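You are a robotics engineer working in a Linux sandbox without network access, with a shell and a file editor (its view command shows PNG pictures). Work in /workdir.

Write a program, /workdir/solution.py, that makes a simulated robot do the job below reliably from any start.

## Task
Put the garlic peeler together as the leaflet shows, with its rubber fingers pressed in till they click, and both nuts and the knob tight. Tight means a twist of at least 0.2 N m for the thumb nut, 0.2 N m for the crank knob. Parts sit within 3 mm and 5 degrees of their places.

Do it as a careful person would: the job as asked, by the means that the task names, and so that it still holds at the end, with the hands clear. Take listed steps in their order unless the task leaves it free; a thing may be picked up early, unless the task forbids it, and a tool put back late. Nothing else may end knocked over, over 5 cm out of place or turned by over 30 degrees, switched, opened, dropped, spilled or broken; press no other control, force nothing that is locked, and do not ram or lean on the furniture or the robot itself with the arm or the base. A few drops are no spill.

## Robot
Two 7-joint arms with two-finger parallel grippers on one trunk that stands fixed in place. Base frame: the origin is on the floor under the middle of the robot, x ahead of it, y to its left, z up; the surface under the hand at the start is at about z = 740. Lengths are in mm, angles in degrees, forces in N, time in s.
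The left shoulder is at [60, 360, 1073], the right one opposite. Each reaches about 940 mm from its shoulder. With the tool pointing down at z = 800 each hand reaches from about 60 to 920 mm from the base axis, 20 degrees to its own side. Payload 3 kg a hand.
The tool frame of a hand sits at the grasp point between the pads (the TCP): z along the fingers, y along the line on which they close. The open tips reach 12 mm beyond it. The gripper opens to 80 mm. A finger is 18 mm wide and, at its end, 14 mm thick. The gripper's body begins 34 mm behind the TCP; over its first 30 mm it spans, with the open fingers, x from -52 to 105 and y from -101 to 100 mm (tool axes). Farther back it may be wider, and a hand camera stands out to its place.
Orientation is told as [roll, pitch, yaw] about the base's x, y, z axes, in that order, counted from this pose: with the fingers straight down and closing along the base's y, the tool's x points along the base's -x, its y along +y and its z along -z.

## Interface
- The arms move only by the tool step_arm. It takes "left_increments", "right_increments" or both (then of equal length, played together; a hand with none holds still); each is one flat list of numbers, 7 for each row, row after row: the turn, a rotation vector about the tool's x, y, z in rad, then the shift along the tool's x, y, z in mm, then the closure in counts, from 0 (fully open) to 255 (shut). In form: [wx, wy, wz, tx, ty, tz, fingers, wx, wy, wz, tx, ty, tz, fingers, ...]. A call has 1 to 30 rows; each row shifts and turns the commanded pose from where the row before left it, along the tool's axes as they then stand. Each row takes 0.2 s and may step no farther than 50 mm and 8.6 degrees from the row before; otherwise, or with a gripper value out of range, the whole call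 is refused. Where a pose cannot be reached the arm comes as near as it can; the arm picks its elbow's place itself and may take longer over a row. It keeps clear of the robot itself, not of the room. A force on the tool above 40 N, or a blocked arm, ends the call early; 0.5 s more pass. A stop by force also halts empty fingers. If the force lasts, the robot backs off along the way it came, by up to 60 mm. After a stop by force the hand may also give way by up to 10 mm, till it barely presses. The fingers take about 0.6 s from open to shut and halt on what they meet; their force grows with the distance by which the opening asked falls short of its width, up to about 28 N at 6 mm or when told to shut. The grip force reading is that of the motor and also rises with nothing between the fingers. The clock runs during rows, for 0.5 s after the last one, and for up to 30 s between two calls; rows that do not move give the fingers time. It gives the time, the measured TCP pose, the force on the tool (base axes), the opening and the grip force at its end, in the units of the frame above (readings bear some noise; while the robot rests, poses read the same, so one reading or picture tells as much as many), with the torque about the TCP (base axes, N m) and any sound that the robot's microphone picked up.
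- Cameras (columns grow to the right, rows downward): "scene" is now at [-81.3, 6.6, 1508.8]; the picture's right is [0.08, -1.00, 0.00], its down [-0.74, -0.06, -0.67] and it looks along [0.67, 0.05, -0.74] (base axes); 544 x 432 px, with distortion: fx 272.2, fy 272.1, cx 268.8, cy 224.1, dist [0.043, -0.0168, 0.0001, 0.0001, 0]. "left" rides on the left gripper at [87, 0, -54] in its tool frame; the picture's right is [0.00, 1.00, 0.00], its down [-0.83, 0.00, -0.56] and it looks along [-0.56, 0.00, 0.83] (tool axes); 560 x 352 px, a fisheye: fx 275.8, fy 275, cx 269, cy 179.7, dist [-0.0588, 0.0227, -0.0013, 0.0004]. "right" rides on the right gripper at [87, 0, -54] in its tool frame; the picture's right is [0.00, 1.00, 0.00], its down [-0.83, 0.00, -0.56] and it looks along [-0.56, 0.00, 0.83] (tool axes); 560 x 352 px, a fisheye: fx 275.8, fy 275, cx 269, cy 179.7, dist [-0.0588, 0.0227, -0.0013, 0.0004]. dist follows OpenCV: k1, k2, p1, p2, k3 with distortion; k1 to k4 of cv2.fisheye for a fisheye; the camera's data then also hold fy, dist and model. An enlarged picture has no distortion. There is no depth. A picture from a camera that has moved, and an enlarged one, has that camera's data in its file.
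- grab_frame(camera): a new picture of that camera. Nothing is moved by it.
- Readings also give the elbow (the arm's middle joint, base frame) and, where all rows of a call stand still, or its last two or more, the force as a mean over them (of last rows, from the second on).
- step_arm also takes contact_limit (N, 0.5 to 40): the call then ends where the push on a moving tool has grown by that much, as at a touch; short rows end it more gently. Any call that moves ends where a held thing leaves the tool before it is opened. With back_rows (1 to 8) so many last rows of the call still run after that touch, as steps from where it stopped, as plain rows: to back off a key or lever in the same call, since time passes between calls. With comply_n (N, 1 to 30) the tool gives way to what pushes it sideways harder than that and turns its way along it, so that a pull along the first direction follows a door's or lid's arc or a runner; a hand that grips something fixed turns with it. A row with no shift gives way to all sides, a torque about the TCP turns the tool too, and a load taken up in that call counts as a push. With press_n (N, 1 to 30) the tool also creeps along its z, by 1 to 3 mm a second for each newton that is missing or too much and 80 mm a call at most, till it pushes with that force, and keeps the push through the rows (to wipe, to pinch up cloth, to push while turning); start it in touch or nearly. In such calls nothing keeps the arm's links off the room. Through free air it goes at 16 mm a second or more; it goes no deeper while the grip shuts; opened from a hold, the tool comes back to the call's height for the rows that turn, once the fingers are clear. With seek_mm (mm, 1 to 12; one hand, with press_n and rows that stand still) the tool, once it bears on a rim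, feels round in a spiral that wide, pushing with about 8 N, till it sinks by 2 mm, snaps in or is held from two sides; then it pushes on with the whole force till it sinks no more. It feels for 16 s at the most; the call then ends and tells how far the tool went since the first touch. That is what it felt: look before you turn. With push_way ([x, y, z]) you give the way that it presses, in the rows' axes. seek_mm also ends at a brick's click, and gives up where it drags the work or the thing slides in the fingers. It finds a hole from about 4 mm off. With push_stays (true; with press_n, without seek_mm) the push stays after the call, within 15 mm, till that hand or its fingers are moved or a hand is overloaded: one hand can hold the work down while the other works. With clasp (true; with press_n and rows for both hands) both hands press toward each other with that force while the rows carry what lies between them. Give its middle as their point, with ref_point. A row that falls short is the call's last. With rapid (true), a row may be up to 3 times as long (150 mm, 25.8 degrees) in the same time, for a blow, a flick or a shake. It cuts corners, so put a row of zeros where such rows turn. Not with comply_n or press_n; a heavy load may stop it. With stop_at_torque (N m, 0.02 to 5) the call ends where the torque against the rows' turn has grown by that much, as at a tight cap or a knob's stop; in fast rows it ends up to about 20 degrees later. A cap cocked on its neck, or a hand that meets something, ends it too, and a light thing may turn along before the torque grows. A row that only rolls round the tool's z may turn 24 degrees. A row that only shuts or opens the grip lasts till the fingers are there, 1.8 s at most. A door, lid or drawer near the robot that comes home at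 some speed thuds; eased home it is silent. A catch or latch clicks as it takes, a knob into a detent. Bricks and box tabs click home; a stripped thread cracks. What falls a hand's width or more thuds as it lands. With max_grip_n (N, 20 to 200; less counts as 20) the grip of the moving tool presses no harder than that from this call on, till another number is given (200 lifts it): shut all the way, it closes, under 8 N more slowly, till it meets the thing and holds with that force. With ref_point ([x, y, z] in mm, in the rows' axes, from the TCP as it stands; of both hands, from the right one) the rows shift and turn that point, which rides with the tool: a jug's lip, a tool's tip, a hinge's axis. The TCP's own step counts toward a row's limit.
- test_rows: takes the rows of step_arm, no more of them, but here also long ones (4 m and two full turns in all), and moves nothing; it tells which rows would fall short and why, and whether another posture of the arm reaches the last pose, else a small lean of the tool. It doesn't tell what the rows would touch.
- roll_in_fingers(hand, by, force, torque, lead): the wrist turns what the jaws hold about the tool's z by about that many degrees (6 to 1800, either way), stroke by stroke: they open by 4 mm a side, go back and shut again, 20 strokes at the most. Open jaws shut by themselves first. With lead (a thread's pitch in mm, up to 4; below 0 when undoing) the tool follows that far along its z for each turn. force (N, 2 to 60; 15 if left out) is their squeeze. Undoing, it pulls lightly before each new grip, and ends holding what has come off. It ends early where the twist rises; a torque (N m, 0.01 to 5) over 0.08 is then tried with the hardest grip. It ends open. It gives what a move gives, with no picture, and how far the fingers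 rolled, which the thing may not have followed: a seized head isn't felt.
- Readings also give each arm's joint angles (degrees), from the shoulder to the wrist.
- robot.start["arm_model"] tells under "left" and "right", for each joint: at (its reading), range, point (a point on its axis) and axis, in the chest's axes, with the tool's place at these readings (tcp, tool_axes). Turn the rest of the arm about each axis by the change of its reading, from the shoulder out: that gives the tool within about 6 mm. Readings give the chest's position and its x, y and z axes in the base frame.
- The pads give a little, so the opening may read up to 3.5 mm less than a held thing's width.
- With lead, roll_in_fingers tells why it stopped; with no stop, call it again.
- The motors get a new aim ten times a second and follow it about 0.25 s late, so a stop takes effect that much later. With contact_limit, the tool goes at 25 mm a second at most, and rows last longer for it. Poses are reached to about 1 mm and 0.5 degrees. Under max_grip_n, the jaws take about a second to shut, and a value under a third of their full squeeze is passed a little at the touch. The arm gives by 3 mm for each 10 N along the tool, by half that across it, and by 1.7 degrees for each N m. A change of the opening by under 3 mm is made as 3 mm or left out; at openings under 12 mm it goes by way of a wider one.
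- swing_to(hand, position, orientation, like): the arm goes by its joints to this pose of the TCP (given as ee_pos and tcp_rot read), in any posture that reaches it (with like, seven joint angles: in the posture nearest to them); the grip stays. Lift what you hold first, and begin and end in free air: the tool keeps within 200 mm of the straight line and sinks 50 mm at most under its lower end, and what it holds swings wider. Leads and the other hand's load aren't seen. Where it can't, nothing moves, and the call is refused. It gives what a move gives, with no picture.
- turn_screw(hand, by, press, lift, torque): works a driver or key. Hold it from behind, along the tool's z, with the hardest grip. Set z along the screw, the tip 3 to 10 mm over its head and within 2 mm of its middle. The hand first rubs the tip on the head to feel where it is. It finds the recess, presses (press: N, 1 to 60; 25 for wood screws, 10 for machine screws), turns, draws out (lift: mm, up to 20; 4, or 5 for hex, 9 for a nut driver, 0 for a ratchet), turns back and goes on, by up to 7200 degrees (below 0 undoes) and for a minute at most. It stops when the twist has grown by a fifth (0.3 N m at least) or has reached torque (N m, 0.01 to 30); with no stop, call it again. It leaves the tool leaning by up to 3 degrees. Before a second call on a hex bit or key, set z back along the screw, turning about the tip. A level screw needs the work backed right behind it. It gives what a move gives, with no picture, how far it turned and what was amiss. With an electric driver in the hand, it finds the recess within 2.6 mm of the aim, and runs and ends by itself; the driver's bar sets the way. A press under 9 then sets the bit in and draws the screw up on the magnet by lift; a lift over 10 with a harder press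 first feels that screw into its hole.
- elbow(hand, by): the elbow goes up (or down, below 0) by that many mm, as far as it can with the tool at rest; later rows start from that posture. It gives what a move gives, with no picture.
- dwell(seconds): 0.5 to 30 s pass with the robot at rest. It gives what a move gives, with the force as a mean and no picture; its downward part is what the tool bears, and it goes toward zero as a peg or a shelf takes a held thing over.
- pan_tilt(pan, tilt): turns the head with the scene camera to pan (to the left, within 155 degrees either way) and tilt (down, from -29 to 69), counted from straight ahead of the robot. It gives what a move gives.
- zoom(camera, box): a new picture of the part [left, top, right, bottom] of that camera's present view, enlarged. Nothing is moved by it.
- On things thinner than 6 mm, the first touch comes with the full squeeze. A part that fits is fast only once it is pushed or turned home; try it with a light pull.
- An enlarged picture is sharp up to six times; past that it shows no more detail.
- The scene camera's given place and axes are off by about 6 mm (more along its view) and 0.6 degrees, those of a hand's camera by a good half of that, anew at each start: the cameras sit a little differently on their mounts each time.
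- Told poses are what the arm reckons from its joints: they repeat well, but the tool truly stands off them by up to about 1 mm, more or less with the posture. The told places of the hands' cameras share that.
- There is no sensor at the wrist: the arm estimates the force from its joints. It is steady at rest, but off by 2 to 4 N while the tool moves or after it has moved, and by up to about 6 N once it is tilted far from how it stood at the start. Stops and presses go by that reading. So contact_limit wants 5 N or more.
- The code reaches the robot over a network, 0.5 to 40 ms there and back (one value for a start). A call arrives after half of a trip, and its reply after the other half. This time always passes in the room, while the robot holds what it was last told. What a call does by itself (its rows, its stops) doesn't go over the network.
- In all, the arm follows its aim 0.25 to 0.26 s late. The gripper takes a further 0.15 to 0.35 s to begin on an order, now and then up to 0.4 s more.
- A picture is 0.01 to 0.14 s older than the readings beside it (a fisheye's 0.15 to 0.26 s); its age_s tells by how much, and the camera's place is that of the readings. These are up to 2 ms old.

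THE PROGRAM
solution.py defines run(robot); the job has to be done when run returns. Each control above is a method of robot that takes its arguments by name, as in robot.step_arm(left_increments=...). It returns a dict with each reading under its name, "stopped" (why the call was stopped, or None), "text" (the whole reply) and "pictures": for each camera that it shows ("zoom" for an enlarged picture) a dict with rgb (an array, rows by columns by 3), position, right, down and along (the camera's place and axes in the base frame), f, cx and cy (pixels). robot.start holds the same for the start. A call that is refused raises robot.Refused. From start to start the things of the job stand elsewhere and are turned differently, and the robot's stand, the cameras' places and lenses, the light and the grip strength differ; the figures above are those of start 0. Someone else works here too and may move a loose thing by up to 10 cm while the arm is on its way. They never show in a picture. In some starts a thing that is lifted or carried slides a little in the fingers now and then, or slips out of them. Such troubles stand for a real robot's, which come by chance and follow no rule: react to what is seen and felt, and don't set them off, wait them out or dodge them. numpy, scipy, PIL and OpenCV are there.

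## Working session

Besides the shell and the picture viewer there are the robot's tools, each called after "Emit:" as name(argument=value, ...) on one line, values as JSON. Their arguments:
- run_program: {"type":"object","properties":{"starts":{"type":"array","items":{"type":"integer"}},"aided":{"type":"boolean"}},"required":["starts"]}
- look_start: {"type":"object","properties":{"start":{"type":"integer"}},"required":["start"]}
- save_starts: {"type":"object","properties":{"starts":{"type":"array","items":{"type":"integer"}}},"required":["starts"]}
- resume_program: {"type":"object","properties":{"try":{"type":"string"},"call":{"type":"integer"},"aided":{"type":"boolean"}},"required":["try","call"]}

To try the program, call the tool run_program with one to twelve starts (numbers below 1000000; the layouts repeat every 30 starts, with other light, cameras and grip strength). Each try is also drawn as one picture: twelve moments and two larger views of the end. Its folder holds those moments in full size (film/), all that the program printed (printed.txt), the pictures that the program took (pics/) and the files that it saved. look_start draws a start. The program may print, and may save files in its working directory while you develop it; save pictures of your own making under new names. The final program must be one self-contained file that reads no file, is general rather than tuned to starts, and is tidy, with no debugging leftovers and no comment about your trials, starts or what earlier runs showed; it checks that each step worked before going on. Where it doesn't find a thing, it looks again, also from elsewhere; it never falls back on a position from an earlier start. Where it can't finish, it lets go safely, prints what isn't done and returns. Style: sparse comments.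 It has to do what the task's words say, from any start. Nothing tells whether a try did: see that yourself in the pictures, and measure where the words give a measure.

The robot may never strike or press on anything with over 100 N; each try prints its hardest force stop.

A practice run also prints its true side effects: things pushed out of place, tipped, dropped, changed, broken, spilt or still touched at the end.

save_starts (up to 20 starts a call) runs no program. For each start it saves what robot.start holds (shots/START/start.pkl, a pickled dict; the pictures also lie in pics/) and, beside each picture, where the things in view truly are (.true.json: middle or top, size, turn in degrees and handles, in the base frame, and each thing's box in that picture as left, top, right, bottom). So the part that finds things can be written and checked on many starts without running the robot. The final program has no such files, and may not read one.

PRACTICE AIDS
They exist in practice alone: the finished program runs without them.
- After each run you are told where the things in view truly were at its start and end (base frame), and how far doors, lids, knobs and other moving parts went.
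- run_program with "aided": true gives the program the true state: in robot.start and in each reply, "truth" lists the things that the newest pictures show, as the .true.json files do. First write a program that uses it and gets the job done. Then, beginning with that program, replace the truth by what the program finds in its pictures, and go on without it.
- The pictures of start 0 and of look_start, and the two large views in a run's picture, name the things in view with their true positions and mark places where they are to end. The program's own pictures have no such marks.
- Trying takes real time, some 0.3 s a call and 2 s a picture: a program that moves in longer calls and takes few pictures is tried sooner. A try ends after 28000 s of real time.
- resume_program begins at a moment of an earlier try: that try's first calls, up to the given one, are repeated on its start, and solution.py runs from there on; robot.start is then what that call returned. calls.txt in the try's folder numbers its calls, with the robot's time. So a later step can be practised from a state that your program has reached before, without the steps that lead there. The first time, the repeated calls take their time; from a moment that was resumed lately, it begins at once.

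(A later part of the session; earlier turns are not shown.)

```bash
cd /workdir; ls; ls dev src; wc -l src/*.py; cat dev/mk.py; cat dev/x_drop.py
```

```text
dev
mont.py
pics
runs
shots
solution.py
src
start0
v
dev:
cal0.pkl
dry.py
dryall.sh
e1.py
e2.py
e3.py
e4.py
e5.py
hook.py
lg.py
map.py
mk.py
mk.sh
mock.py
mock2.py
mount0.pkl
ov.py
pf.py
pf2.py
st.py
truth.py
tv.py
vis0.py
x_drop.py
xlib.py

src:
a_shapes.py
b_vision.py
c_survey.py
d_arm.py
e_plan.py
f_job.py
g_steps.py
  290 src/a_shapes.py
  214 src/b_vision.py
  176 src/c_survey.py
  311 src/d_arm.py
  154 src/e_plan.py
  329 src/f_job.py
  299 src/g_steps.py
 1773 total
import sys,glob,json
# usage: mk.py final | mk.py LAST [statefile] [v]
src=''.join(open(f).read() for f in sorted(glob.glob('/workdir/src/[a-z]_*.py')))
a=sys.argv[1:]
if a[0]!='final':
    st=next((json.load(open(x)) for x in a if x.endswith('.json')),None)
    for x in a:
        if x.startswith('from='): st['step']=int(x[5:])
    src+=open('/workdir/dev/hook.py').read()+'\nLAST=%d\nVERBOSE=%s\nSTATE=%r\n'%(int(a[0]),'v' in a,st)
    for x in a:
        if x.endswith('.py'): src+=open(x).read()
    if st: print('resume call',st['call'])
open('/workdir/solution.py','w').write(src); compile(src,'solution.py','exec')

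def run(robot):
    robot=_Robot(robot); job=_D.job=Assembly(robot); job.persist(_traced(job.get_bearings)); job.clear_ahead=lambda kind: None
    x=job.first('base').place[1]; rng=np.random.default_rng(int(abs(x)*10))
    kinds=list(rng.permutation(['nut','bush','knob','shaft','crank','nut']))
    for kind in kinds*2:
        try:
            print('== drop',kind,'t %.0f'%job.reading['t'],'real %.0f'%(time.time()-_D.t0))
            if time.time()-_D.t0>1500: break
            got=[]
            job.persist(_traced(lambda: got.append(job.fetch(kind))))
            arm=got[0]; job.check_hold(arm); th=arm.load
            print('held',kind,_desc(arm.hold))
            for T in job.free_spots(th,np.eye(4),360):
                tool=shift(*T[:2,3],TABLE+(60 if kind!='shaft' else 85))@facing(rng.uniform(-40,40),rng.choice([-50,-70,60]),rng.choice([0,25,-25]))@shift()
                tool=shift(z=max(0,TABLE+15-apply(tool,PALM)[:,2].min()))@tool
                if arm.strain(tool)<1.5 and arm.room(tool)>12: break
            arm.travel(tool); arm.open(60); arm.withdraw(60); job.strayed.add(kind); job.free_hands(); job.survey()
            job.persist(_traced(lambda: got.append(job.fetch(kind))))
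            arm=got[-1]; job.check_hold(arm); print('RECOVERED',kind,_desc(arm.hold)); job.put_back(arm)
            job.strayed.add(kind); job.free_hands(); job.survey()
        except Exception:
            print('FAILED',kind,traceback.format_exc()[-300:])
            try: job.free_hands(); job.survey()
            except Exception: print('no free hands'); break
_persist=Assembly.persist
def _p2(self,step,*a):
    for attempt in range(2):
        try:
            if attempt: self.free_hands(); self.survey()
            return step(*a)
        except (Trouble,self.robot.Refused) as e:
            print('Trouble:',e)
            if isinstance(e,Lost): self.strayed.add(e.thing.kind)
    raise Trouble('giving up')
Assembly.persist=_p2
```

```bash
cd /workdir; cat src/a_shapes.py src/b_vision.py
```

```text
"""Puts the garlic peeler together in the order of its leaflet.

Lengths are in mm and angles in degrees; poses are 4 x 4 matrices in the base frame.
"""
from collections import namedtuple
from itertools import product

import cv2
import numpy as np
from scipy.optimize import least_squares
from scipy.spatial import ConvexHull

TABLE = 740.0
UP = np.array([0.0, 0.0, 1.0])
inv = np.linalg.inv
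norm = np.linalg.norm


class Trouble(Exception):
    """A step did not work out."""


class Lost(Trouble):
    """A thing is not where it was."""

    def __init__(self, thing, what):
        super().__init__(f'the {thing.kind} {what}')
        self.thing = thing


# ---------------------------------------------------------------- geometry

def shift(x=0.0, y=0.0, z=0.0):
    T = np.eye(4)
    T[:3, 3] = x, y, z
    return T


def spin(vector):
    T = np.eye(4)
    T[:3, :3] = cv2.Rodrigues(np.radians(np.array(vector, float)))[0]
    return T


def rotation_vector(T):
    return cv2.Rodrigues(T[:3, :3].copy())[0].ravel()


def turn(axis, angle):
    return spin(np.eye(3)['xyz'.index(axis)] * angle)


def flat(x, y, z, yaw=0.0):
    return shift(x, y, z) @ turn('z', yaw)


def apply(T, points):
    return np.asarray(points, float) @ T[:3, :3].T + T[:3, 3]


def bearing(v):
    return np.degrees(np.arctan2(v[1], v[0]))


def wrap(angle, period=360.0):
    return (angle + period / 2) % period - period / 2


def lean(T):
    return np.degrees(np.arccos(np.clip(T[2, 2], -1, 1)))


def angle_between(A, B):
    return np.degrees(norm(rotation_vector(inv(A) @ B)))


def ring(r, z, x=0.0, y=0.0):
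    a = np.linspace(0, 2 * np.pi, 12 * int(np.clip(2 + r / 5, 2, 8)), endpoint=False)
    return np.column_stack([x + r * np.cos(a), y + r * np.sin(a), np.full(len(a), z)])


def rosette(outer, inner, z):
    a = np.radians(np.arange(0, 360, 5))
    r = inner + (outer - inner) * (1 + np.cos(6 * a)) / 2
    return np.column_stack([r * np.cos(a), r * np.sin(a), np.full(len(a), z)])


def star(profile):
    """A six-lobed body as three convex solids, one for each pair of lobes."""
    outlines = [rosette(*row) for row in profile]
    pair = np.r_[-3:4, 33:40]
    return [np.vstack([outline[pair + k] for outline in outlines]) for k in (0, 12, 24)]


def hexagon(across, z):
    a = np.radians(60 * np.arange(6))
    r = across / np.sqrt(3)
    return np.column_stack([r * np.cos(a), r * np.sin(a), np.full(6, z)])


def oblong(hx, hy, z, cut=0.01):
    corner = [(hx, hy - cut), (hx - cut, hy), (cut - hx, hy), (-hx, hy - cut)]
    return np.array([(s * x, s * y, z) for s in (1, -1) for x, y in corner])


def ridges(across, low, high):
    return list(np.stack([hexagon(across, low), hexagon(across, high)], 1))


def stack(*outlines):
    return [np.vstack(pair) for pair in zip(outlines, outlines[1:])]


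def lathe(profile, x=0.0):
    return stack(*[ring(r, z, x) for r, z in profile])


def sides(outline):
    return np.stack([outline, np.roll(outline, -1, 0)], 1)


class Shape:
    """What a camera sees of a thing: convex solids for its outline, and sharp edges."""

    def __init__(self, solids=(), edges=(), period=0):
        self.solids = list(solids)
        self.edges = np.concatenate([sides(e) if len(e) > 2 else [e] for e in edges] + [np.zeros((0, 2, 3))])
        self.points = np.vstack(self.solids + list(edges))
        self.centre = (self.points.min(0) + self.points.max(0)) / 2
        self.radius = norm(self.points - self.centre, axis=1).max()
        self.period = period
        self.faces = [ConvexHull(solid).equations for solid in self.solids if np.ptp(solid[:, 2]) > 0]

    def hides(self, points, eye):
        rays = (eye - points) / norm(eye - points, axis=1)[:, None]
        hidden = np.zeros(len(points), bool)
        for faces in self.faces:
            toward = rays @ faces[:, :3].T + 1e-12
            t = -(points @ faces[:, :3].T + faces[:, 3] + 0.05) / toward
            hidden |= np.where(toward < 0, t, 0).max(1).clip(0) < np.where(toward > 0, t, np.inf).min(1)
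        return hidden


# ---------------------------------------------------------------- the parts

POST = 98.0
HANDLE = 65.6
SHAFT_HOLE = 62.0
ROTOR_HOLES = [41.0 * np.array([np.cos(a), np.sin(a)]) for a in np.radians(60 * np.arange(6))]
BLOCK_HOLES = [(x, y) for x in (-70, -30, 10) for y in (-22, 22)]
STUD = [(4, 104), (4, 114.5), (3, 116)]
CRANK_SIDE = [(-12.5, 6.7), (-6.6, 12.6), (6.6, 12.6), (68.2, 8.6), (76, 3.1)]
CRANK_PLATE = np.array([(x, y, 11.8) for x, y in CRANK_SIDE] + [(x, -y, 11.8) for x, y in CRANK_SIDE[::-1]])
LOBED = star([(14.5, 12.5, 5.8), (14.5, 12.5, 14.7), (13, 11.2, 16)]) + lathe([(13, 4.4), (12.5, 14.7), (11.2, 16)])
RIBS = [(r, z + dz) for z in (14, 20, 26, 32) for r, dz in ((6.1, -2), (7.05, 0), (6.1, 2))]

SHAPES = {
    'base': Shape(sum((lathe([(8, 60), (8, 92), (4, 92)] + STUD, x) for x in (-POST, POST)), []),
                  [oblong(115, 65, 14)] + [ring(r, z, x) for x in (-POST, POST)
                                           for r, z in ((8, 92), (3, 116))], 180),
    'boss': Shape([], [ring(14, 22), ring(11, 25), ring(3.25, 42)]),
    'stud': Shape(lathe(STUD), [ring(3, 116)]),
    'bearing': Shape([], [ring(10.35, 10)]),
    'pan': Shape([], [ring(77, 22), ring(75.8, 22), ring(14.3, 2.5)]),
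    'rotor': Shape([], [ring(61, 10), ring(13.9, 34.6), hexagon(12.6, 34.6)]
                   + [ring(4.22, 10, *h) for h in ROTOR_HOLES], 60),
    'finger': Shape(lathe([(2.8, 0), (4, 2), (4, 8), (7.9, 8), (7.9, 11), (6.1, 11)] + RIBS
                          + [(5.8, 38), (3.8, 40)])),
    'shaft': Shape(stack(hexagon(12, 2), hexagon(12, 14)) + lathe([(7, 14), (7, 64)])
                   + stack(hexagon(11, 64), hexagon(11, 74.3), hexagon(8.6, 75.5))
                   + lathe([(4, 75.5), (4, 86.2), (3, 87.5)]),
                   [ring(7, 64), hexagon(11, 64), hexagon(11, 74.3), hexagon(8.6, 75.5), ring(3, 87.5)]
                   + ridges(11, 64, 74.3) + ridges(12, 2, 14), 60),
    'drum': Shape([], [ring(69.5, 72.5), ring(64.8, 72.5)]),
    'bar': Shape([], [oblong(113.3, 18.7, 10, 3), ring(10.35, 10)]
                 + [ring(4.22, 10, x) for x in (-POST, POST)], 180),
    'nut': Shape(LOBED, [rosette(13, 11.2, 16), rosette(4.3, 3.75, 16)], 60),
    'bush': Shape(lathe([(9.3, 0.5), (10, 1.5), (10, 10), (14, 10), (14, 18)]), [ring(14, 18), ring(8.27, 18)]),
    'crank': Shape(lathe([(9.8, 18.2), (11.3, 38.2), (9, 46.4)], HANDLE) + stack(CRANK_PLATE - 11.5 * UP, CRANK_PLATE),
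                   [hexagon(12.6, 12), ring(9, 46.4, HANDLE)] + [CRANK_PLATE[[k - 1, k]] for k in (-1, 0, 1)], 360),
    'knob': Shape(LOBED + lathe([(10.3, 16), (10.3, 17.4), (9.1, 18.5)]), [rosette(13, 11.2, 16), ring(9.1, 18.5)], 60),
    'block': Shape([], [oblong(90, 40, 20, 2.5)] + [ring(4.4, 20, *h) for h in BLOCK_HOLES], 360),
}


def box(hx, hy, low, high, x=0.0):
    return x, hx, hy, 0.0, 0.0, low, high


def rod(r, low, high, x=0.0, bore=0.0):
    return x, 0.0, 0.0, bore, r, low, high


BODIES = {
    'base': [box(115, 65, 0, 14), rod(14, 14, 25), rod(5, 25, 42)]
            + [rod(r, low, high, x) for x in (-POST, POST) for r, low, high in ((8, 14, 92), (4, 92, 116))],
    'pan': [rod(70, 0, 2.5), rod(74, 2.5, 11, bore=68), rod(77, 11, 22, bore=71)],
    'rotor': [rod(61, 0, 10), rod(14, 10, 35)],
    'finger': [rod(4, 0, 8), rod(7.5, 8, 40)],
    'shaft': [rod(7, 0, 75), rod(4, 75, 88)],
    'drum': [rod(69.5, 0, 72.5, bore=64.8)],
    'bar': [box(113.5, 19, 0, 10)],
    'rails': [box(5, 28, 0, 18, x) for x in (-56, 56)],
    'nut': [rod(14, 0, 16)],
    'bush': [rod(10, 0, 10), rod(14, 10, 18)],
    'crank': [box(44, 12.6, 0, 12, 32), rod(11.5, 12, 48, HANDLE)],
    'knob': [rod(14, 0, 19)],
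    'block': [box(90, 40, 0, 20)],
    'leaflet': [box(20, 240, 0, 305, 20)],
}


class Thing:
    """A part or an obstacle where it was last seen."""

    def __init__(self, kind, pose):
        self.kind = kind
        self.shape = SHAPES.get(kind)
        self.body = np.array(BODIES[kind], float)
        self.fitted = self.seen = False
        self.riders = []
        self.solids = []
        cloud = []
        for x, hx, hy, bore, r, low, high in self.body:
            outlines = [ring(r, z, x) if r else oblong(hx, hy, z) + (x, 0, 0) for z in (low, high)]
            self.solids += [] if bore else stack(*outlines)
            cloud += [a + t * (b - a) for a, b in sides(outlines[0]) for t in np.arange(0, 1, 8 / norm(b - a))]
            cloud += list(outlines[1])
            grid = np.mgrid[-hx - r:hx + r:9, -hy - r:hy + r:9].reshape(2, -1).T
            cloud += [(x + u, v, 0) for u, v in grid if not low and corner_distance(abs(u) - hx, abs(v) - hy) < r - 3]
        self.cloud = np.array(cloud)
        self.radius = norm(self.cloud, axis=1).max()
        self.pose = self.origin = pose

    @property
    def pose(self):
        return self._pose

    @pose.setter
    def pose(self, T):
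        cloud = apply(T, self.cloud)
        self._pose, self.bounds = T, np.array([cloud.min(0) - 1, cloud.max(0) + 1])

    @property
    def place(self):
        return self.pose[:3, 3]

    def move(self, pose):
        for rider in self.riders:
            rider.move(pose @ inv(self.pose) @ rider.pose)
        self.pose = pose

    def distance(self, points):
        px, py, pz = apply(inv(self.pose), points).T[..., None]
        x, hx, hy, bore, r, low, high = self.body.T
        across = np.maximum(corner_distance(np.abs(px - x) - hx, np.abs(py) - hy) - r, bore - np.hypot(px - x, py))
        return corner_distance(across, np.maximum(low - pz, pz - high)).min(1)


def corner_distance(a, b):
    return np.hypot(np.maximum(a, 0), np.maximum(b, 0)) + np.minimum(np.maximum(a, b), 0)


LYING = shift(z=20) @ turn('y', -92.2)
SAGGING = shift(14) @ turn('y', 5.5) @ shift(-14)
# how a part may lie after a fall, and the round section by which it is picked up then: a point on its axis, its width
TUMBLES = {
    'shaft': ([turn('y', 90)], (0, 0, 24), 14),
    'nut': ([turn('x', 90), turn('x', 180)], (0, 0, 14), 27),
    'knob': ([turn('x', 90), turn('x', 180)], (0, 0, 15), 27),
    'bush': ([turn('x', 90), turn('x', 68), turn('x', 180)], (0, 0, 17), 28),
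    'crank': ([turn('x', 90), turn('x', -90), turn('y', 152)], (HANDLE, 0, 36), 22),
}


def resting(kind, x, y, yaw):
    """The pose of a thing as it lies on the table."""
    if kind in ('finger', 'shaft'):
        return flat(x, y, TABLE + 7.4, yaw) @ inv(LYING) @ shift(z=-24 * (kind == 'shaft'))
    return flat(x, y, TABLE, yaw)


def set_down(thing, T):
    """The thing, turned like T, on the table over the origin."""
    cloud = apply(T, thing.cloud)
    return shift(*-(cloud.min(0) + cloud.max(0))[:2] / 2, TABLE - cloud[:, 2].min()) @ T


def toppled(thing):
    return thing.kind in TUMBLES and lean(thing.pose) > 45


# ---------------------------------------------------------------- seeing

def hull_depth(hull, uv):
    """How far pixels lie inside a convex outline."""
    d = np.roll(hull, -1, 0) - hull
    d = d / np.maximum(norm(d, axis=1), 1e-9)[:, None]
    gap = uv[:, None] - hull
    return (d[:, 0] * gap[..., 1] - d[:, 1] * gap[..., 0]).min(1)


def camera_pose(picture):
    T = shift(*picture['position'])
    T[:3, :3] = np.column_stack([picture[k] for k in ('right', 'down', 'along')])
    return T


class Camera:
    def __init__(self, name):
        self.name = name
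        self.mount = np.eye(4)


class View:
    """One undistorted picture. `blind` solids hide all they cover, `screens` what lies behind and below."""

    def __init__(self, picture, camera, blind=(), screens=()):
        self.rgb = np.asarray(picture['rgb'])
        self.camera = camera
        self.told = camera_pose(picture)
        self.f = picture['f']
        self.centre = np.array([picture['cx'], picture['cy']])
        self.image = cv2.GaussianBlur(self.rgb.astype(np.float32), (0, 0), 1.0)
        self.blind = [self.cover(solid) for solid in blind]
        self.screens = [self.cover(solid) for solid in screens]
        self.screens = [cover for cover in self.screens if self.shows(cover[0])]

    @property
    def pose(self):
        return self.told @ self.camera.mount

    def project(self, points, pose=None):
        v = apply(inv(self.pose if pose is None else pose), points)
        return self.f * v[..., :2] / np.maximum(v[..., 2:], 1.0) + self.centre

    def scale(self, point):
        return self.f / max(apply(inv(self.pose), point)[2], 20.0)

    def inside(self, uv, margin=2):
        h, w = self.rgb.shape[:2]
        return ((uv >= margin) & (uv <= (w - 1 - margin, h - 1 - margin))).all(-1)

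    def hull(self, points):
        uv = self.project(points)
        k = cv2.convexHull(uv.astype(np.float32), returnPoints=False)[:, 0]
        return points[k], uv[k]

    def shows(self, hull):
        return (hull.max(0) > 0).all() and (hull.min(0) < self.rgb.shape[1::-1]).all()

    def cover(self, solid):
        depth = apply(inv(self.pose), solid)[:, 2]
        if depth.max() < 20:
            return np.full((3, 2), -99.0), 0.0, 0.0, 0.0
        return self.hull(solid)[1], -0.8 * self.scale(solid.mean(0)), depth.min(), solid[:, 2].max()

    def unhidden(self, points, uv):
        keep = self.inside(uv, 4)
        depth = apply(inv(self.pose), points)[:, 2]
        for hull, margin, _, _ in self.blind:
            keep &= hull_depth(hull, uv) < margin
        for hull, margin, near, top in self.screens:
            behind = keep & (depth > near) & (points[:, 2] < top - 2)
            keep[behind] = hull_depth(hull, uv[behind]) < margin
        return keep

    def outline(self, shape, T, count):
        """Points along the edges that should show, with their pixels and normals."""
        hulls = [self.hull(apply(T, s)) for s in shape.solids]
        lines = np.concatenate([apply(T, shape.edges)] + [sides(h) for h, _ in hulls])
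        ends = self.project(lines)
        way = ends[:, 1] - ends[:, 0]
        length = norm(way, axis=1) + 1e-9
        total = np.cumsum(length)
        at = np.linspace(0, total[-1], 6 * count, endpoint=False)
        k = np.searchsorted(total, at, side='right')
        part = ((at - total[k] + length[k]) / length[k])[:, None]
        points = lines[k, 0] + part * (lines[k, 1] - lines[k, 0])
        uv = self.project(points)
        keep = self.unhidden(points, uv)
        test = keep & (k < len(shape.edges))
        keep[test] = ~shape.hides(apply(inv(T), points[test]), apply(inv(T), self.pose[:3, 3]))
        for _, hull in hulls:
            test = keep & (k >= len(shape.edges))
            keep[test] = hull_depth(hull, uv[test]) < 0.05
        keep = np.flatnonzero(keep)
        keep = keep[::max(1, len(keep) // count)]
        normal = way[k, ::-1] * (1, -1) / length[k, None]
        return points[keep], uv[keep], normal[keep]

    def edge_offsets(self, uv, normal, reach):
        """Distance to the best edge along each normal, and whether there is one."""
        s = np.arange(-reach - 1.5, reach + 1.6, 0.5)
        profile = 0.0
        for side in (-2, 0, 2):
            q = (uv + side * normal[:, ::-1] * (1, -1))[:, None] + s[:, None] * normal[:, None]
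            profile = profile + cv2.remap(self.image, q.astype(np.float32), None, cv2.INTER_CUBIC,
                                          borderMode=cv2.BORDER_REPLICATE) / 3
        g = norm(profile[:, 4:] - profile[:, :-4], axis=2)
        s = s[3:-3]
        peak = (g[:, 1:-1] >= g[:, :-2]) & (g[:, 1:-1] >= g[:, 2:])
        k = np.argmax(peak * np.sqrt(g[:, 1:-1]) * np.exp(-0.5 * (s / reach) ** 2), 1)
        i = np.arange(len(k))
        a, b, c = g[i, k], g[i, k + 1], g[i, k + 2]
        fine = np.clip(0.25 * (a - c) / np.minimum(a - 2 * b + c, -1e-6), -0.5, 0.5)
        return s[k] + fine, peak[i, k] & (b > 2.0 + 0.02 * profile.mean((1, 2)))

    def edge_field(self, blur):
        """Edge direction as a doubled angle, weighted by how clear the edge is."""
        image = np.log(cv2.GaussianBlur(self.image, (0, 0), max(0.5, blur / 2)) + 20)
        gx, gy = cv2.Sobel(image, -1, 1, 0), cv2.Sobel(image, -1, 0, 1)
        xx, yy, xy = (cv2.GaussianBlur((u * v).sum(2), (0, 0), max(0.5, blur * 0.7))
                      for u, v in ((gx, gx), (gy, gy), (gx, gy)))
        power = xx + yy + 8 * np.median(xx + yy)
        return np.pad(np.dstack([(xx - yy) / power, 2 * xy / power]), ((1, 1), (1, 1), (0, 0)))


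def nudge(frame, x):
    return frame @ shift(*x[:3]) @ spin(x[3:]) @ inv(frame)


def search(view, shape, T, frame, span, sweep):
    """Best match within +-span along the frame's x and y and +-sweep about its z."""
    scale = view.scale(apply(T, shape.centre))
    step = max(0.6, shape.radius / 55, span / 22, 1.2 / scale)
    field = view.edge_field(step * scale * 0.6)
    grid = step * np.arange(-np.ceil(span / step), np.ceil(span / step) + 1)
    grid = np.stack(np.meshgrid(grid, grid), -1).reshape(-1, 2)
    arm = norm(apply(inv(frame) @ T, shape.points)[:, :2], axis=1).max()
    best = (-np.inf, T)
    for a in np.linspace(-sweep, sweep, 2 * int(np.radians(sweep) * arm / (1.6 * step)) + 1):
        a = a if sweep * arm > 92 * step else 0.0
        U = nudge(frame, [0, 0, 0, 0, 0, a]) @ T
        points, uv, n = view.outline(shape, U, 110)
        if len(uv) < 20:
            continue
        J = np.stack([view.project(points + frame[:3, i]) - uv for i in (0, 1)])
        q = (uv + np.tensordot(grid, J, 1) + 1.5).astype(int)
        e = field[q[..., 1].clip(0, len(field) - 1), q[..., 0].clip(0, field.shape[1] - 1)]
        score = (e[..., 0] * (n[:, 0] ** 2 - n[:, 1] ** 2) + 2 * e[..., 1] * n[:, 0] * n[:, 1]).mean(1)
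        k = np.argmax(score)
        if score[k] > best[0]:
            best = (score[k], nudge(frame, [*grid[k], 0, 0, 0, 0]) @ U)
    return best[1], step


def refine(views, shape, T, frame, slack, reach):
    """Fits the pose to the edges; slack is the freedom along and about the frame's axes."""
    x = np.zeros(6)
    prior = np.diag(1 / np.square(slack))
    share = 0.0
    for fraction in (1, 1, 0.6, 0.35, 0.2, 0, 0):
        rows, gaps, shown = [], [], 0
        U = nudge(frame, x) @ T
        for view in views:
            points, uv, n = view.outline(shape, U, 260)
            if len(uv) < 20:
                continue
            scale = view.scale(points.mean(0))
            within = max(2.0, 0.25 * scale, fraction * reach * scale)
            gap, ok = view.edge_offsets(uv, n, within)
            J = [((view.project(apply(nudge(frame, d), points)) - uv) * n).sum(1) / 0.01
                 for d in 0.01 * np.eye(6)]
            rows.append(np.transpose(J)[ok] / (0.3 * within))
            gaps.append(gap[ok] / (0.3 * within))
            shown += len(uv)
        if not shown:
            return T, 0.0
        J, gap, dx = np.vstack(rows), np.concatenate(gaps), np.zeros(6)
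        for _ in range(6):
            weighted = J.T / (1 + np.square(gap - J @ dx)) * 0.1
            dx = np.linalg.solve(weighted @ J + prior, weighted @ gap - prior @ x)
        x += dx
        share = np.sum(np.abs(gap - J @ dx) < 1.6) / shown
    return nudge(frame, x) @ T, share


def locate(view, shape, T, span, sweep, slack, frame=None):
    """Pose near T and the share of the thing's edges that were found there."""
    frame = shift(*apply(T, shape.centre)) if frame is None else frame
    U, step = search(view, shape, T, frame, span, sweep)
    return refine([view], shape, U, frame, slack, 2 * step)


def calibrate(camera, sightings, known=None):
    """Finds the mount's error from poses seen: of one resting thing, or of things with known poses."""
    seen = [(view, shape.points[::4], view.project(apply(T, shape.points[::4])),
             view.scale(T[:3, 3])) for view, shape, T in sightings]
    first = sightings[0][2]
    spread = (4, 4, 6, 0.5, 0.5, 0.5, 30, 30, 0.4, 10)

    def pose(x):
        return flat(first[0, 3] + x[6], first[1, 3] + x[7], TABLE + x[8], bearing(first[:, 0]) + x[9])

    def misfit(x):
        mount = shift(*x[:3]) @ spin(x[3:6])
        gaps = [((view.project(apply(T, points), view.told @ mount) - uv) / scale).ravel() * 8 / np.sqrt(len(uv))
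                for (view, points, uv, scale), T in zip(seen, known or [pose(x)] * len(seen))]
        return np.concatenate(gaps + [x / spread])

    found = least_squares(misfit, np.zeros(10))
    camera.mount = shift(*found.x[:3]) @ spin(found.x[3:6])
    return norm(found.fun[:-10]) / np.sqrt(len(seen)) / 8, pose(found.x)
```

```bash
cd /workdir; cat src/c_survey.py src/d_arm.py
```

```text
# ---------------------------------------------------------------- finding things on the table

TABLE_TOP = (3.0, 3.0, 0.3, 0.01, 0.01, 10.0)
# colours, the height at which they show, and the patch they make: half length, half width, radius, bore
PATCHES = {
    'base': (('red',), 8, 115, 70, 0, 0),
    'bar': (('red',), 17, 113, 23, 0, 0),
    'block': (('wood',), 12, 90, 45, 0, 0),
    'rotor': (('white',), 8, 0, 0, 62, 0),
    'pan': (('grey',), 22, 0, 0, 77, 0),
    'drum': (('blue',), 70, 0, 0, 70, 63),
    'shaft': (('grey', 'white'), 7, 33, 0, 7, 0),
    'finger': (('orange',), 7, 12, 0, 7.5, 0),
    'knob': (('yellow',), 10, 0, 0, 15, 0),
    'bush': (('brass',), 11, 0, 0, 15, 0),
    'nut': (('black',), 8, 0, 0, 14, 0),
    'crank': (('wood',), 30, 0, 0, 12, 0),
}


def tones(image):
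    """Logarithmic brightness, redness and blueness."""
    r, g, b = np.moveaxis(np.log(image + 4), -1, 0)
    return np.stack([g, r - g, b - g], -1)


def table_tone(views):
    seen = np.vstack([tones(view.image[::6, ::6]).reshape(-1, 3) for view in views])
    green = -seen[:, 1] - seen[:, 2]
    green[(seen[:, 1] > 0) | (seen[:, 2] > 0.06)] = -1
    return np.median(seen[green >= min(0.2, np.percentile(green, 90))], 0)


def colour_masks(image, table):
    light, red, blue = np.moveaxis(tones(image) - table, -1, 0)
    plain = (red > 0.11) & (red < 0.33) & (blue > -0.08) & (blue < 0.3)
    golden = (red > 0.15) & (red < 0.56) & (blue < -0.55)
    return {
        'table': (np.abs(red) < 0.1) & (np.abs(blue) < 0.1) & (light > -0.55),
        'white': plain & (light > 0.12),
        'grey': plain & (light <= 0.12) & (light > -0.72),
        'black': (light <= -0.72) & (red > 0.05) & (red < 0.33) & (blue > -0.05),
        'red': (red > 0.8) & (blue > -0.2),
        'orange': (red > 0.63) & (blue < -0.3),
        'wood': (red > 0.36) & (red <= 0.63) & (blue < -0.14) & (blue > -0.45),
        'yellow': golden & (light > -0.15),
        'brass': golden & (light <= 0.05),
        'blue': (red < -0.2) & (blue > 0.35),
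    }


class Chart:
    """The colours of several views, laid out on the table as seen from above."""
    STEP, FAR, LEFT, SIZE = 2.0, 1060.0, 800.0, (800, 470)

    def __init__(self, views):
        self.views = views
        tone = table_tone(views)
        self.masks = [colour_masks(view.image, tone) for view in views]
        for view, masks in zip(views, self.masks):
            for cover in view.blind:
                self.blank(masks, cover[0], masks, 12)
        self.bare = self.level(['table'], 0) > 0.5
        wide = cv2.findNonZero(cv2.morphologyEx(self.bare.astype(np.uint8), cv2.MORPH_OPEN, np.ones((21, 21))))
        self.table = np.zeros(self.SIZE[::-1], np.uint8)
        if wide is not None:
            cv2.fillConvexPoly(self.table, cv2.convexHull(wide), 1)

    @staticmethod
    def blank(masks, hull, colours, margin):
        area = np.zeros(masks['table'].shape, np.uint8)
        corners = hull.round().clip(-3000, 3000).astype(np.int32)
        cv2.fillConvexPoly(area, corners, 1)
        cv2.polylines(area, [corners], True, 1, int(2 * margin + 1))
        for colour in colours:
            masks[colour] &= area == 0

    def points(self, cells, height):
        cells = np.asarray(cells, float)
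        return np.stack(np.broadcast_arrays(self.FAR - self.STEP * cells[..., 1],
                                            self.LEFT - self.STEP * cells[..., 0], TABLE + height), -1)

    def on_table(self, points):
        cells = ((self.FAR, self.LEFT) - points[:, :2]) / self.STEP
        return self.table[tuple(cells.clip(0, np.subtract(self.table.shape, 1)).astype(int).T)].all()

    def level(self, colours, height):
        origin, across, down = self.points([(0, 0), (1, 0), (0, 1)], height)
        out = np.zeros(self.SIZE[::-1], np.float32)
        for view, masks in zip(self.views, self.masks):
            K = np.array([[view.f, 0, view.centre[0]], [0, view.f, view.centre[1]], [0, 0, 1]])
            H = K @ view.pose[:3, :3].T @ np.column_stack([across - origin, down - origin, origin - view.pose[:3, 3]])
            mask = cv2.blur(np.any([masks[c] for c in colours], 0).astype(np.float32), (3, 3))
            out = np.maximum(out, cv2.warpPerspective(mask, H, self.SIZE, flags=cv2.WARP_INVERSE_MAP | 1))
        return out

    def erase(self, thing, spare=()):
        margin = 14 if thing.kind == 'leaflet' else 3
        for view, masks in zip(self.views, self.masks):
            for solid in thing.solids if thing.kind in ('base', 'leaflet') else [thing.cloud]:
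                hull, _, near, _ = view.cover(apply(thing.pose, solid))
                if near > 20 and view.shows(hull):
                    self.blank(masks, hull, set(masks) - set(spare), margin * view.scale(thing.place))

    def leaflet(self):
        """The leaflet stands on the long near edge of the biggest white patch at the back."""
        white = cv2.morphologyEx(self.level(['white', 'grey'], 1), cv2.MORPH_OPEN, np.ones((2, 2)))
        white = cv2.morphologyEx(white * cv2.dilate(self.level(['white'], 1), np.ones((9, 9))), cv2.MORPH_CLOSE,
                                 np.ones((5, 5)))
        white = cv2.morphologyEx(white, cv2.MORPH_OPEN, np.ones((13, 13)))
        patches = cv2.findContours((white > 0.5).astype(np.uint8), cv2.RETR_EXTERNAL, cv2.CHAIN_APPROX_SIMPLE)[0]
        for patch in sorted(patches, key=cv2.contourArea, reverse=True):
            corners = self.points(cv2.approxPolyDP(cv2.convexHull(patch), 4, True)[:, 0], 0)
            edges = [(a, b) for a, b in sides(corners) if abs(b[1] - a[1]) > 200]
            if edges and corners[:, 0].min() > 500:
                a, b = min(edges, key=lambda edge: edge[0][0] + edge[1][0])
                return Thing('leaflet', flat(*(a + b) / 2, wrap(bearing(b - a) + 90, 180)) @ turn('y', 28))
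        return None

    def peak(self, kind):
        """Where the colours fill the kind's patch best, and how well."""
        colours, height, hx, hy, r, bore = PATCHES[kind]
        mask = self.level(colours, height)
        half = int((np.hypot(hx, hy) + r + 12) / self.STEP)
        x, y = -self.STEP * np.mgrid[-half:half + 1, -half:half + 1]
        best = (0.0, np.zeros(3), 0.0)
        for yaw in np.arange(0, 180 if hx else 1, 6):
            c, s = np.cos(np.radians(yaw)), np.sin(np.radians(yaw))
            d = corner_distance(np.abs(c * x + s * y) - hx, np.abs(c * y - s * x) - hy) - r
            d = np.maximum(d, bore - np.hypot(x, y)) if bore else d
            patch, band = d <= 0, (d > 3) & (d < 10)
            score = cv2.filter2D(mask, -1, patch / patch.sum() - 0.7 * band / band.sum(), borderType=0)
            _, top, _, cell = cv2.minMaxLoc(score * cv2.erode(self.table, np.ones((7, 7))))
            best = max(best, (top, self.points(cell, 0), yaw), key=lambda b: b[0])
        return best

    def clearest(self, point):
        def off_centre(view):
            size = np.array(view.rgb.shape[1::-1])
            uv = view.project(point[None])
            return np.abs(uv / size - 0.5).max() + 1 - view.unhidden(point[None], uv)[0]
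        return min(self.views, key=off_centre)

    def find(self, kind, things):
        """The best likeness of this kind that is not yet accounted for."""
        fill, (x, y, _), yaw = self.peak(kind)
        if fill < (0.2 if kind in ('finger', 'shaft') else 0.4):
            return None
        shape, fits = SHAPES[kind], []
        sweep = {60: 30, 360: 180}.get(shape.period, 7) if PATCHES[kind][2] == 0 else 7
        on_rails = kind == 'bar' and all(norm(t.place[:2] - (x, y)) < 20 for t in things if t.kind == 'rails')
        if kind == 'bar' and not on_rails:
            x, y = (x, y) + 0.015 * np.subtract((x, y), self.views[0].pose[:2, 3])
        for a in (0, 180) if kind in ('finger', 'shaft', 'block') else (0,):
            T = resting(kind, x, y, yaw + a) @ shift(-HANDLE * (kind == 'crank'), 0, 12 * on_rails)
            view = self.clearest(np.array([x, y, TABLE + 10]))
            fits.append(locate(view, shape, T, 9, sweep, TABLE_TOP, shift(x, y, TABLE)))
        thing = Thing(kind, max(fits, key=lambda fit: fit[1])[0])
        self.account(thing)
        return thing

    def account(self, thing):
        small = ['orange', 'yellow', 'brass'] if thing.radius > 50 and not thing.fitted else []
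        for part in [thing] + belongings(thing):
            self.erase(part, small + ['black'] * (thing.kind == 'drum'))


def belongings(thing):
    """What stands with a thing as it is laid out."""
    if thing.kind == 'block':
        return [Thing('shaft', thing.pose @ flat(SHAFT_HOLE, 0, 5.3))]
    if thing.kind == 'bar' and not thing.fitted:
        return [Thing('rails', thing.pose @ shift(z=-12))]
    return []


# ---------------------------------------------------------------- moving

def facing(yaw, pitch=0.0, roll=0.0):
    return turn('z', yaw) @ turn('y', pitch) @ turn('x', roll) @ np.diag([-1.0, 1.0, -1.0, 1.0])


def crust(low, high, step):
    axes = [np.linspace(a, b, int((b - a) / step) + 2) for a, b in zip(low, high)]
    grid = np.stack(np.meshgrid(*axes), -1).reshape(-1, 3)
    return grid[((grid == low) | (grid == high)).any(1)]


PALM = np.vstack([crust((-22, -101, -64), (22, 101, -34), 7), crust((-32, -101, -100), (32, 101, -64), 9),
                  crust((-53, -19, -88), (-22, 19, -42), 7), crust((22, -24, -90), (105, 24, -34), 7),
                  crust((-50, -95, -160), (50, 95, -100), 14), crust((-60, -60, -300), (60, 60, -160), 25)])
PALM_IN_VIEW = oblong(200, 100, 50) + (0, 137, 0)
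JAW = np.vstack([crust((-9, 0, -8), (9, 14, 12), 4), crust((-10.5, 0, -34), (10.5, 24, -12), 5)])


def jaws(opening):
    return [(JAW + (0, opening / 2, 0)) * (1, side, 1) for side in (1, -1)]


class Cell:
    """The robot and what is known of the table before it."""

    def __init__(self, robot):
        self.robot = robot
        self.reading = robot.start
        self.things = []
        self.strayed = set()
        self.snapped = False
        self.luck = np.random.default_rng(0)
        self.scene = Camera('scene')
        self.head = np.array(robot.start['pictures']['scene']['position'])
        self.arms = [Arm(self, 'left'), Arm(self, 'right')]

    def call(self, control, **arguments):
        self.reading = getattr(self.robot, control)(**arguments)
        self.snapped |= 'snap' in self.reading['text'].partition('heard:')[2]
        return self.reading

    def zoom(self, camera, low, high):
        reply = self.robot.zoom(camera=camera.name, box=[float(v) for v in (*low, *high)])
        return reply['pictures']['zoom']

    def all(self, kind):
        return [thing for thing in self.things if thing.kind == kind]

    def gap(self, points, ignore=()):
        """The distance from the points to the nearest thing, up to 30."""
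        gap = 30.0
        low, high = points.min(0), points.max(0)
        for thing in self.things:
            first, last = thing.bounds + [[-max(gap, 0)], [max(gap, 0)]]
            if thing not in ignore and (low < last).all() and (high > first).all():
                near = points[((points > first) & (points < last)).all(1)]
                gap = min(gap, thing.distance(near).min()) if len(near) else gap
        return gap

    def clearance(self, tool, opening, ignore=()):
        palm, tips = apply(tool, PALM), apply(tool, np.vstack(jaws(opening)))
        if tips[:, 2].min() < TABLE - 1:
            return -1.0
        return min(self.gap(palm, ignore) - 2, palm[:, 2].min() - TABLE, self.gap(tips, ignore))


class Arm:
    def __init__(self, cell, side):
        self.cell, self.side = cell, side
        self.sign = 1 if side == 'left' else -1
        start = cell.robot.start
        model = start['arm_model'][side]
        self.lens = start['pictures'][side]
        self.camera = Camera(side)
        self.eyes = [inv(self.pose) @ camera_pose(self.lens)]
        self.zero, self.limits, self.axes = (np.array(model[k], float) for k in ('at', 'range', 'axis'))
        self.pivots = np.array(model['point']) + start['chest position']
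        self.home = self.aim = self.pose
        self.counts = 0
        self.load = self.hold = None
        self.girth = 0.0
        self.parked = False
        self.shunned = []

    def read(self, name):
        return self.cell.reading[f'{self.side}_{name}']

    @property
    def pose(self):
        roll, pitch, yaw = self.read('tcp_rot')
        return shift(*self.read('ee_pos')) @ facing(yaw, pitch, roll)

    @property
    def width(self):
        return self.read('grip_width')

    @property
    def other(self):
        return self.cell.arms[self.side == 'left']

    @property
    def eye(self):
        return np.mean(self.eyes, 0)

    def coordinates(self, T):
        """Radius and azimuth from the shoulder, height, tilt, and the wrist's twist from mid-range."""
        x, y, _ = T[:3, 3] - self.pivots[0]
        axis = np.cross(T[:3, 2], UP)
        tilt = axis / max(norm(axis), 1e-9) * (180 - lean(T))
        azimuth = bearing((x, y))
        twist = wrap(bearing(-(spin(-tilt) @ T)[:3, 0]) - azimuth + 45 * self.sign)
        return np.array([np.hypot(x, y), azimuth, T[2, 3], tilt[0], tilt[1], twist])

    def from_coordinates(self, c):
        x, y, _ = self.pivots[0] + turn('z', c[1])[:3, 0] * c[0]
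        return shift(x, y, c[2]) @ spin([c[3], c[4], 0]) @ facing(c[5] + c[1] - 45 * self.sign)

    def chain(self, q):
        """The tool's pose, the joints' axes and points on them."""
        links = np.array([spin(vector) for vector in self.axes * (q - self.zero)[:, None]])
        links[:, :3, 3] = self.pivots - np.einsum('kij,kj->ki', links[:, :3, :3], self.pivots)
        for k in range(1, 7):
            links[k] = links[k - 1] @ links[k]
        axes, pivots = np.einsum('kij,nkj->nki', links[:, :3, :3], np.array([self.axes, self.pivots]))
        return links[6] @ self.home, axes, pivots + links[:, :3, 3]

    def strain(self, goal):
        """How near its limits the arm is in a pose: 0 at ease, infinite out of reach."""
        radius, azimuth, _, _, _, twist = self.coordinates(goal)
        across = max(0, -self.sign * azimuth - 57) / 10
        if abs(twist) > 155 or across > 1 or norm(apply(goal, (0, 0, -207)) - self.pivots[0]) > 815:
            return np.inf
        failures = sum(norm(T[:3, 3] - goal[:3, 3]) < gap and angle_between(T, goal) < angle
                       for T, gap, angle in self.shunned)
        strain = 0.2 * (twist / 150) ** 2 + across ** 2 + 1.5 * failures
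        q = np.array([-self.sign * azimuth, (radius - 520) / 6, 0, 200 - radius / 6, 0, 55, self.sign * twist - 45])
        weights = np.array([1, 1, 0.1, 1, 1, 1, 1])
        for _ in range(16):
            T, axes, pivots = self.chain(q)
            error = np.concatenate([goal[:3, 3] - T[:3, 3], 200 * rotation_vector(goal @ inv(T))])
            if norm(error) < 1:
                room = np.abs(self.limits.T - q).min(0) - (0, 0, 0, 30, 0, 0, 0) * np.array(q[3] < 90)
                return strain + np.sum(np.square(np.maximum(0, 1 - room / 35)))
            J = np.vstack([np.cross(axes, T[:3, 3] - pivots).T, 200 * axes.T])
            step = np.degrees(weights * (J.T @ np.linalg.solve(J * weights @ J.T + 30 * np.eye(6), error)))
            q = np.clip(q + step / max(1, np.abs(step).max() / 25), self.limits[:, 0] + 5, self.limits[:, 1] - 5)
        return np.inf

    def play(self, poses, rest=0, **options):
        """Runs through the poses; tells whether it got to the end."""
        self.parked = False
        poses = list(poses)
        poses += [poses[-1] if poses else self.aim] * rest
        for k in range(0, len(poses), 30):
            rows = []
            for T in poses[k:k + 30]:
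                step, self.aim = inv(self.aim) @ T, T
                rows += [*rotation_vector(step), *step[:3, 3], self.counts]
            reply = self.cell.call('step_arm', **{self.side + '_increments': [float(v) for v in rows]}, **options)
            if reply['stopped']:
                self.aim = self.pose
            self.check_load()
            if reply['stopped']:
                return False
        return True

    def check_load(self):
        if self.load:
            self.load.pose = self.pose @ self.hold
            if self.width < 0.3 * self.girth - 1.5 or 'left the tool' in (self.cell.reading['stopped'] or ''):
                thing, self.load = self.load, None
                raise Lost(thing, 'slipped out of the fingers')

    def arc(self, start, goal, stride):
        a, b = self.coordinates(start), self.coordinates(goal)
        d = b - a
        length = np.hypot(norm(d[[0, 2]]), np.radians(d[1]) * max(a[0], b[0]))
        count = int(max(length / stride, np.hypot(norm(d[3:5]), d[1] + d[5]) / 7.5)) + 1
        return [self.from_coordinates(a + d * (k + 1) / count) for k in range(count)]

    def slide(self, way, stride=20.0, rest=2, **options):
        count = int(norm(way) / stride) + 1
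        return self.play([shift(*np.multiply(way, (k + 1) / count)) @ self.aim for k in range(count)], rest, **options)

    def glide(self, goal, stride=20.0, rest=3, **options):
        self.aim = self.pose
        return self.play(self.arc(self.aim, goal, stride), rest, **options)

    def withdraw(self, distance):
        self.slide(-self.pose[:3, 2] * 30, 8, 0)
        self.slide(-self.pose[:3, 2] * (distance - 30), 40, 0)

    def press(self, force):
        if self.slide((0, 0, -6 - force / 2), 1.5, contact_limit=force):
            self.slide(self.pose[:3, 3] - self.aim[:3, 3])

    def seek(self, force):
        self.play([], 3, press_n=force, seek_mm=3, push_way=[float(v) for v in -self.pose[2, :3]])
        self.aim = self.pose

    def twist(self):
        """Gives what lies between the jaws a quarter turn with the whole grip; tells whether the torque ended it."""
        counts = self.counts
        self.shut()
        free = self.play([self.aim @ turn('z', a) for a in range(5, 91, 5)], 2, stop_at_torque=0.55)
        self.counts = counts
        self.play([], 1)
        return not free

    def trim(self, goal, point=(0, 0, 0)):
        """Works off what the joints' friction leaves of the way to the goal."""
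        for limit in (0.35, 0.5, 0.7):
            error = apply(goal, point) - apply(self.pose, point)
            if norm(error[:2]) < limit and abs(error[2]) < 1.2:
                return
            self.slide(error * 0.8)

    def room(self, tool):
        ignore = [self.load] if self.load else []
        gap = self.cell.clearance(tool, self.width, ignore)
        if self.load:
            points = apply(tool @ self.hold, self.load.cloud)
            gap = min(gap, self.cell.gap(points, ignore), points[:, 2].min() - TABLE)
        return gap

    def travel(self, goal):
        """Goes to the goal by the lowest way that is clear."""
        if abs(self.read('joint angles')[2]) > 35:
            self.cell.call('elbow', hand=self.side, by=400)
        start = self.aim = self.pose
        routes, detours = [[goal]], []
        for height in np.arange(min(start[2, 3], goal[2, 3]) + 10, 1130, 25):
            a, b = (shift(z=max(0, height - T[2, 3])) @ T for T in (start, goal))
            routes.append([a, b, goal])
            detours.append([a, shift(x=-100) @ a, shift(x=-100) @ b, b, goal])
        for route in routes[:12] + detours[4:]:
            legs = list(zip([start] + route, route))
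            checked = legs if len(legs) == 1 else legs[1:-1]
            need = min(22 if self.load else 14, 0.7 * self.room(checked[0][0]), 0.7 * self.room(checked[-1][1]))
            if (need > 6 or len(legs) == 1) and all(self.room(T) > max(need, 3)
                                                    for a, b in checked for T in self.arc(a, b, 20)):
                break
        else:
            raise Trouble(f'the {self.side} arm has no clear way')
        path = []
        for a, b in legs:
            if norm(a - b) > 0.01:
                path += self.arc(a, b, 36 if self.load else 46) + [b]
        if self.load and len(path) > 2:
            path[-2:] = self.arc(path[-3], goal, 12)
        free = self.play(path, 3)
        for _ in range(3):
            if norm(self.pose[:3, 3] - goal[:3, 3]) < 3 and angle_between(self.pose, goal) < 1.5:
                return
            free = free and self.glide(goal)
        self.shunned.append((goal, 60, 25))
        raise Trouble(f'the {self.side} arm ' + ('falls short' if free else 'was stopped on its way'))

    def park(self):
        if not self.parked:
            self.travel(shift(250, 700 * self.sign, 1100) @ facing(30 * self.sign))
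            self.parked = True

    def open(self, opening, wait=True):
        self.load = None
        self.counts = int(round(255 * (1 - max(opening, 14) / 80)))
        if wait:
            self.play([], 1)

    def shut(self):
        self.counts = 255
        self.play([], 1)
        self.play([], 2)
        self.girth = self.width

    def view(self, picture, tool, subject):
        blind = [apply(tool, jaw) for jaw in jaws(self.width)] + [apply(tool @ self.eye, PALM_IN_VIEW)]
        if self.load and self.load is not subject:
            blind += [apply(tool @ self.hold, solid) for solid in self.load.solids]
        if not self.other.parked:
            blind += [apply(self.other.pose, jaw) for jaw in jaws(self.other.width)]
        screens = [apply(thing.pose, solid) for thing in self.cell.things for solid in thing.solids
                   if thing not in (subject, self.load) and thing.kind != 'leaflet' and subject is not self.load]
        return View(picture, self.camera, blind, screens)

    def preview(self, tool, subject):
        right, down, along, position = (tool @ self.eye)[:3].T
        picture = dict(rgb=np.zeros((70, 130, 3)), position=position, right=right, down=down, along=along,
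                       f=44.0, cx=65.0, cy=35.0)
        return self.view(picture, tool, subject)

    def look(self, points, margin, subject):
        """An enlarged picture of the points."""
        lens = self.lens
        v = apply(inv(self.pose @ self.eye), points)
        r = np.maximum(norm(v[:, :2], axis=1), 1e-6)
        theta = np.minimum(np.arctan2(r, v[:, 2]), 1.3)
        bent = theta * np.polyval([*lens['dist'][::-1], 1], theta ** 2)
        uv = (lens['cx'], lens['cy']) + lens['f'] * v[:, :2] * (bent / r)[:, None]
        size = np.array(lens['rgb'].shape[1::-1])
        uv = np.clip(uv, (50, 0), size - (50, 0))
        half = max(47, np.ptp(uv, axis=0).max() / 2 + margin * lens['f'] / norm(v, axis=1).mean())
        half = np.minimum(half, size / 2 - (50, 0))
        middle = np.clip((uv.min(0) + uv.max(0)) / 2, half, size - half)
        picture = self.cell.zoom(self.camera, middle - half, middle + half)
        self.eyes.append(inv(self.pose) @ camera_pose(picture))
        tool = camera_pose(picture) @ inv(self.eye)
        return self.view(picture, tool, subject), tool
```

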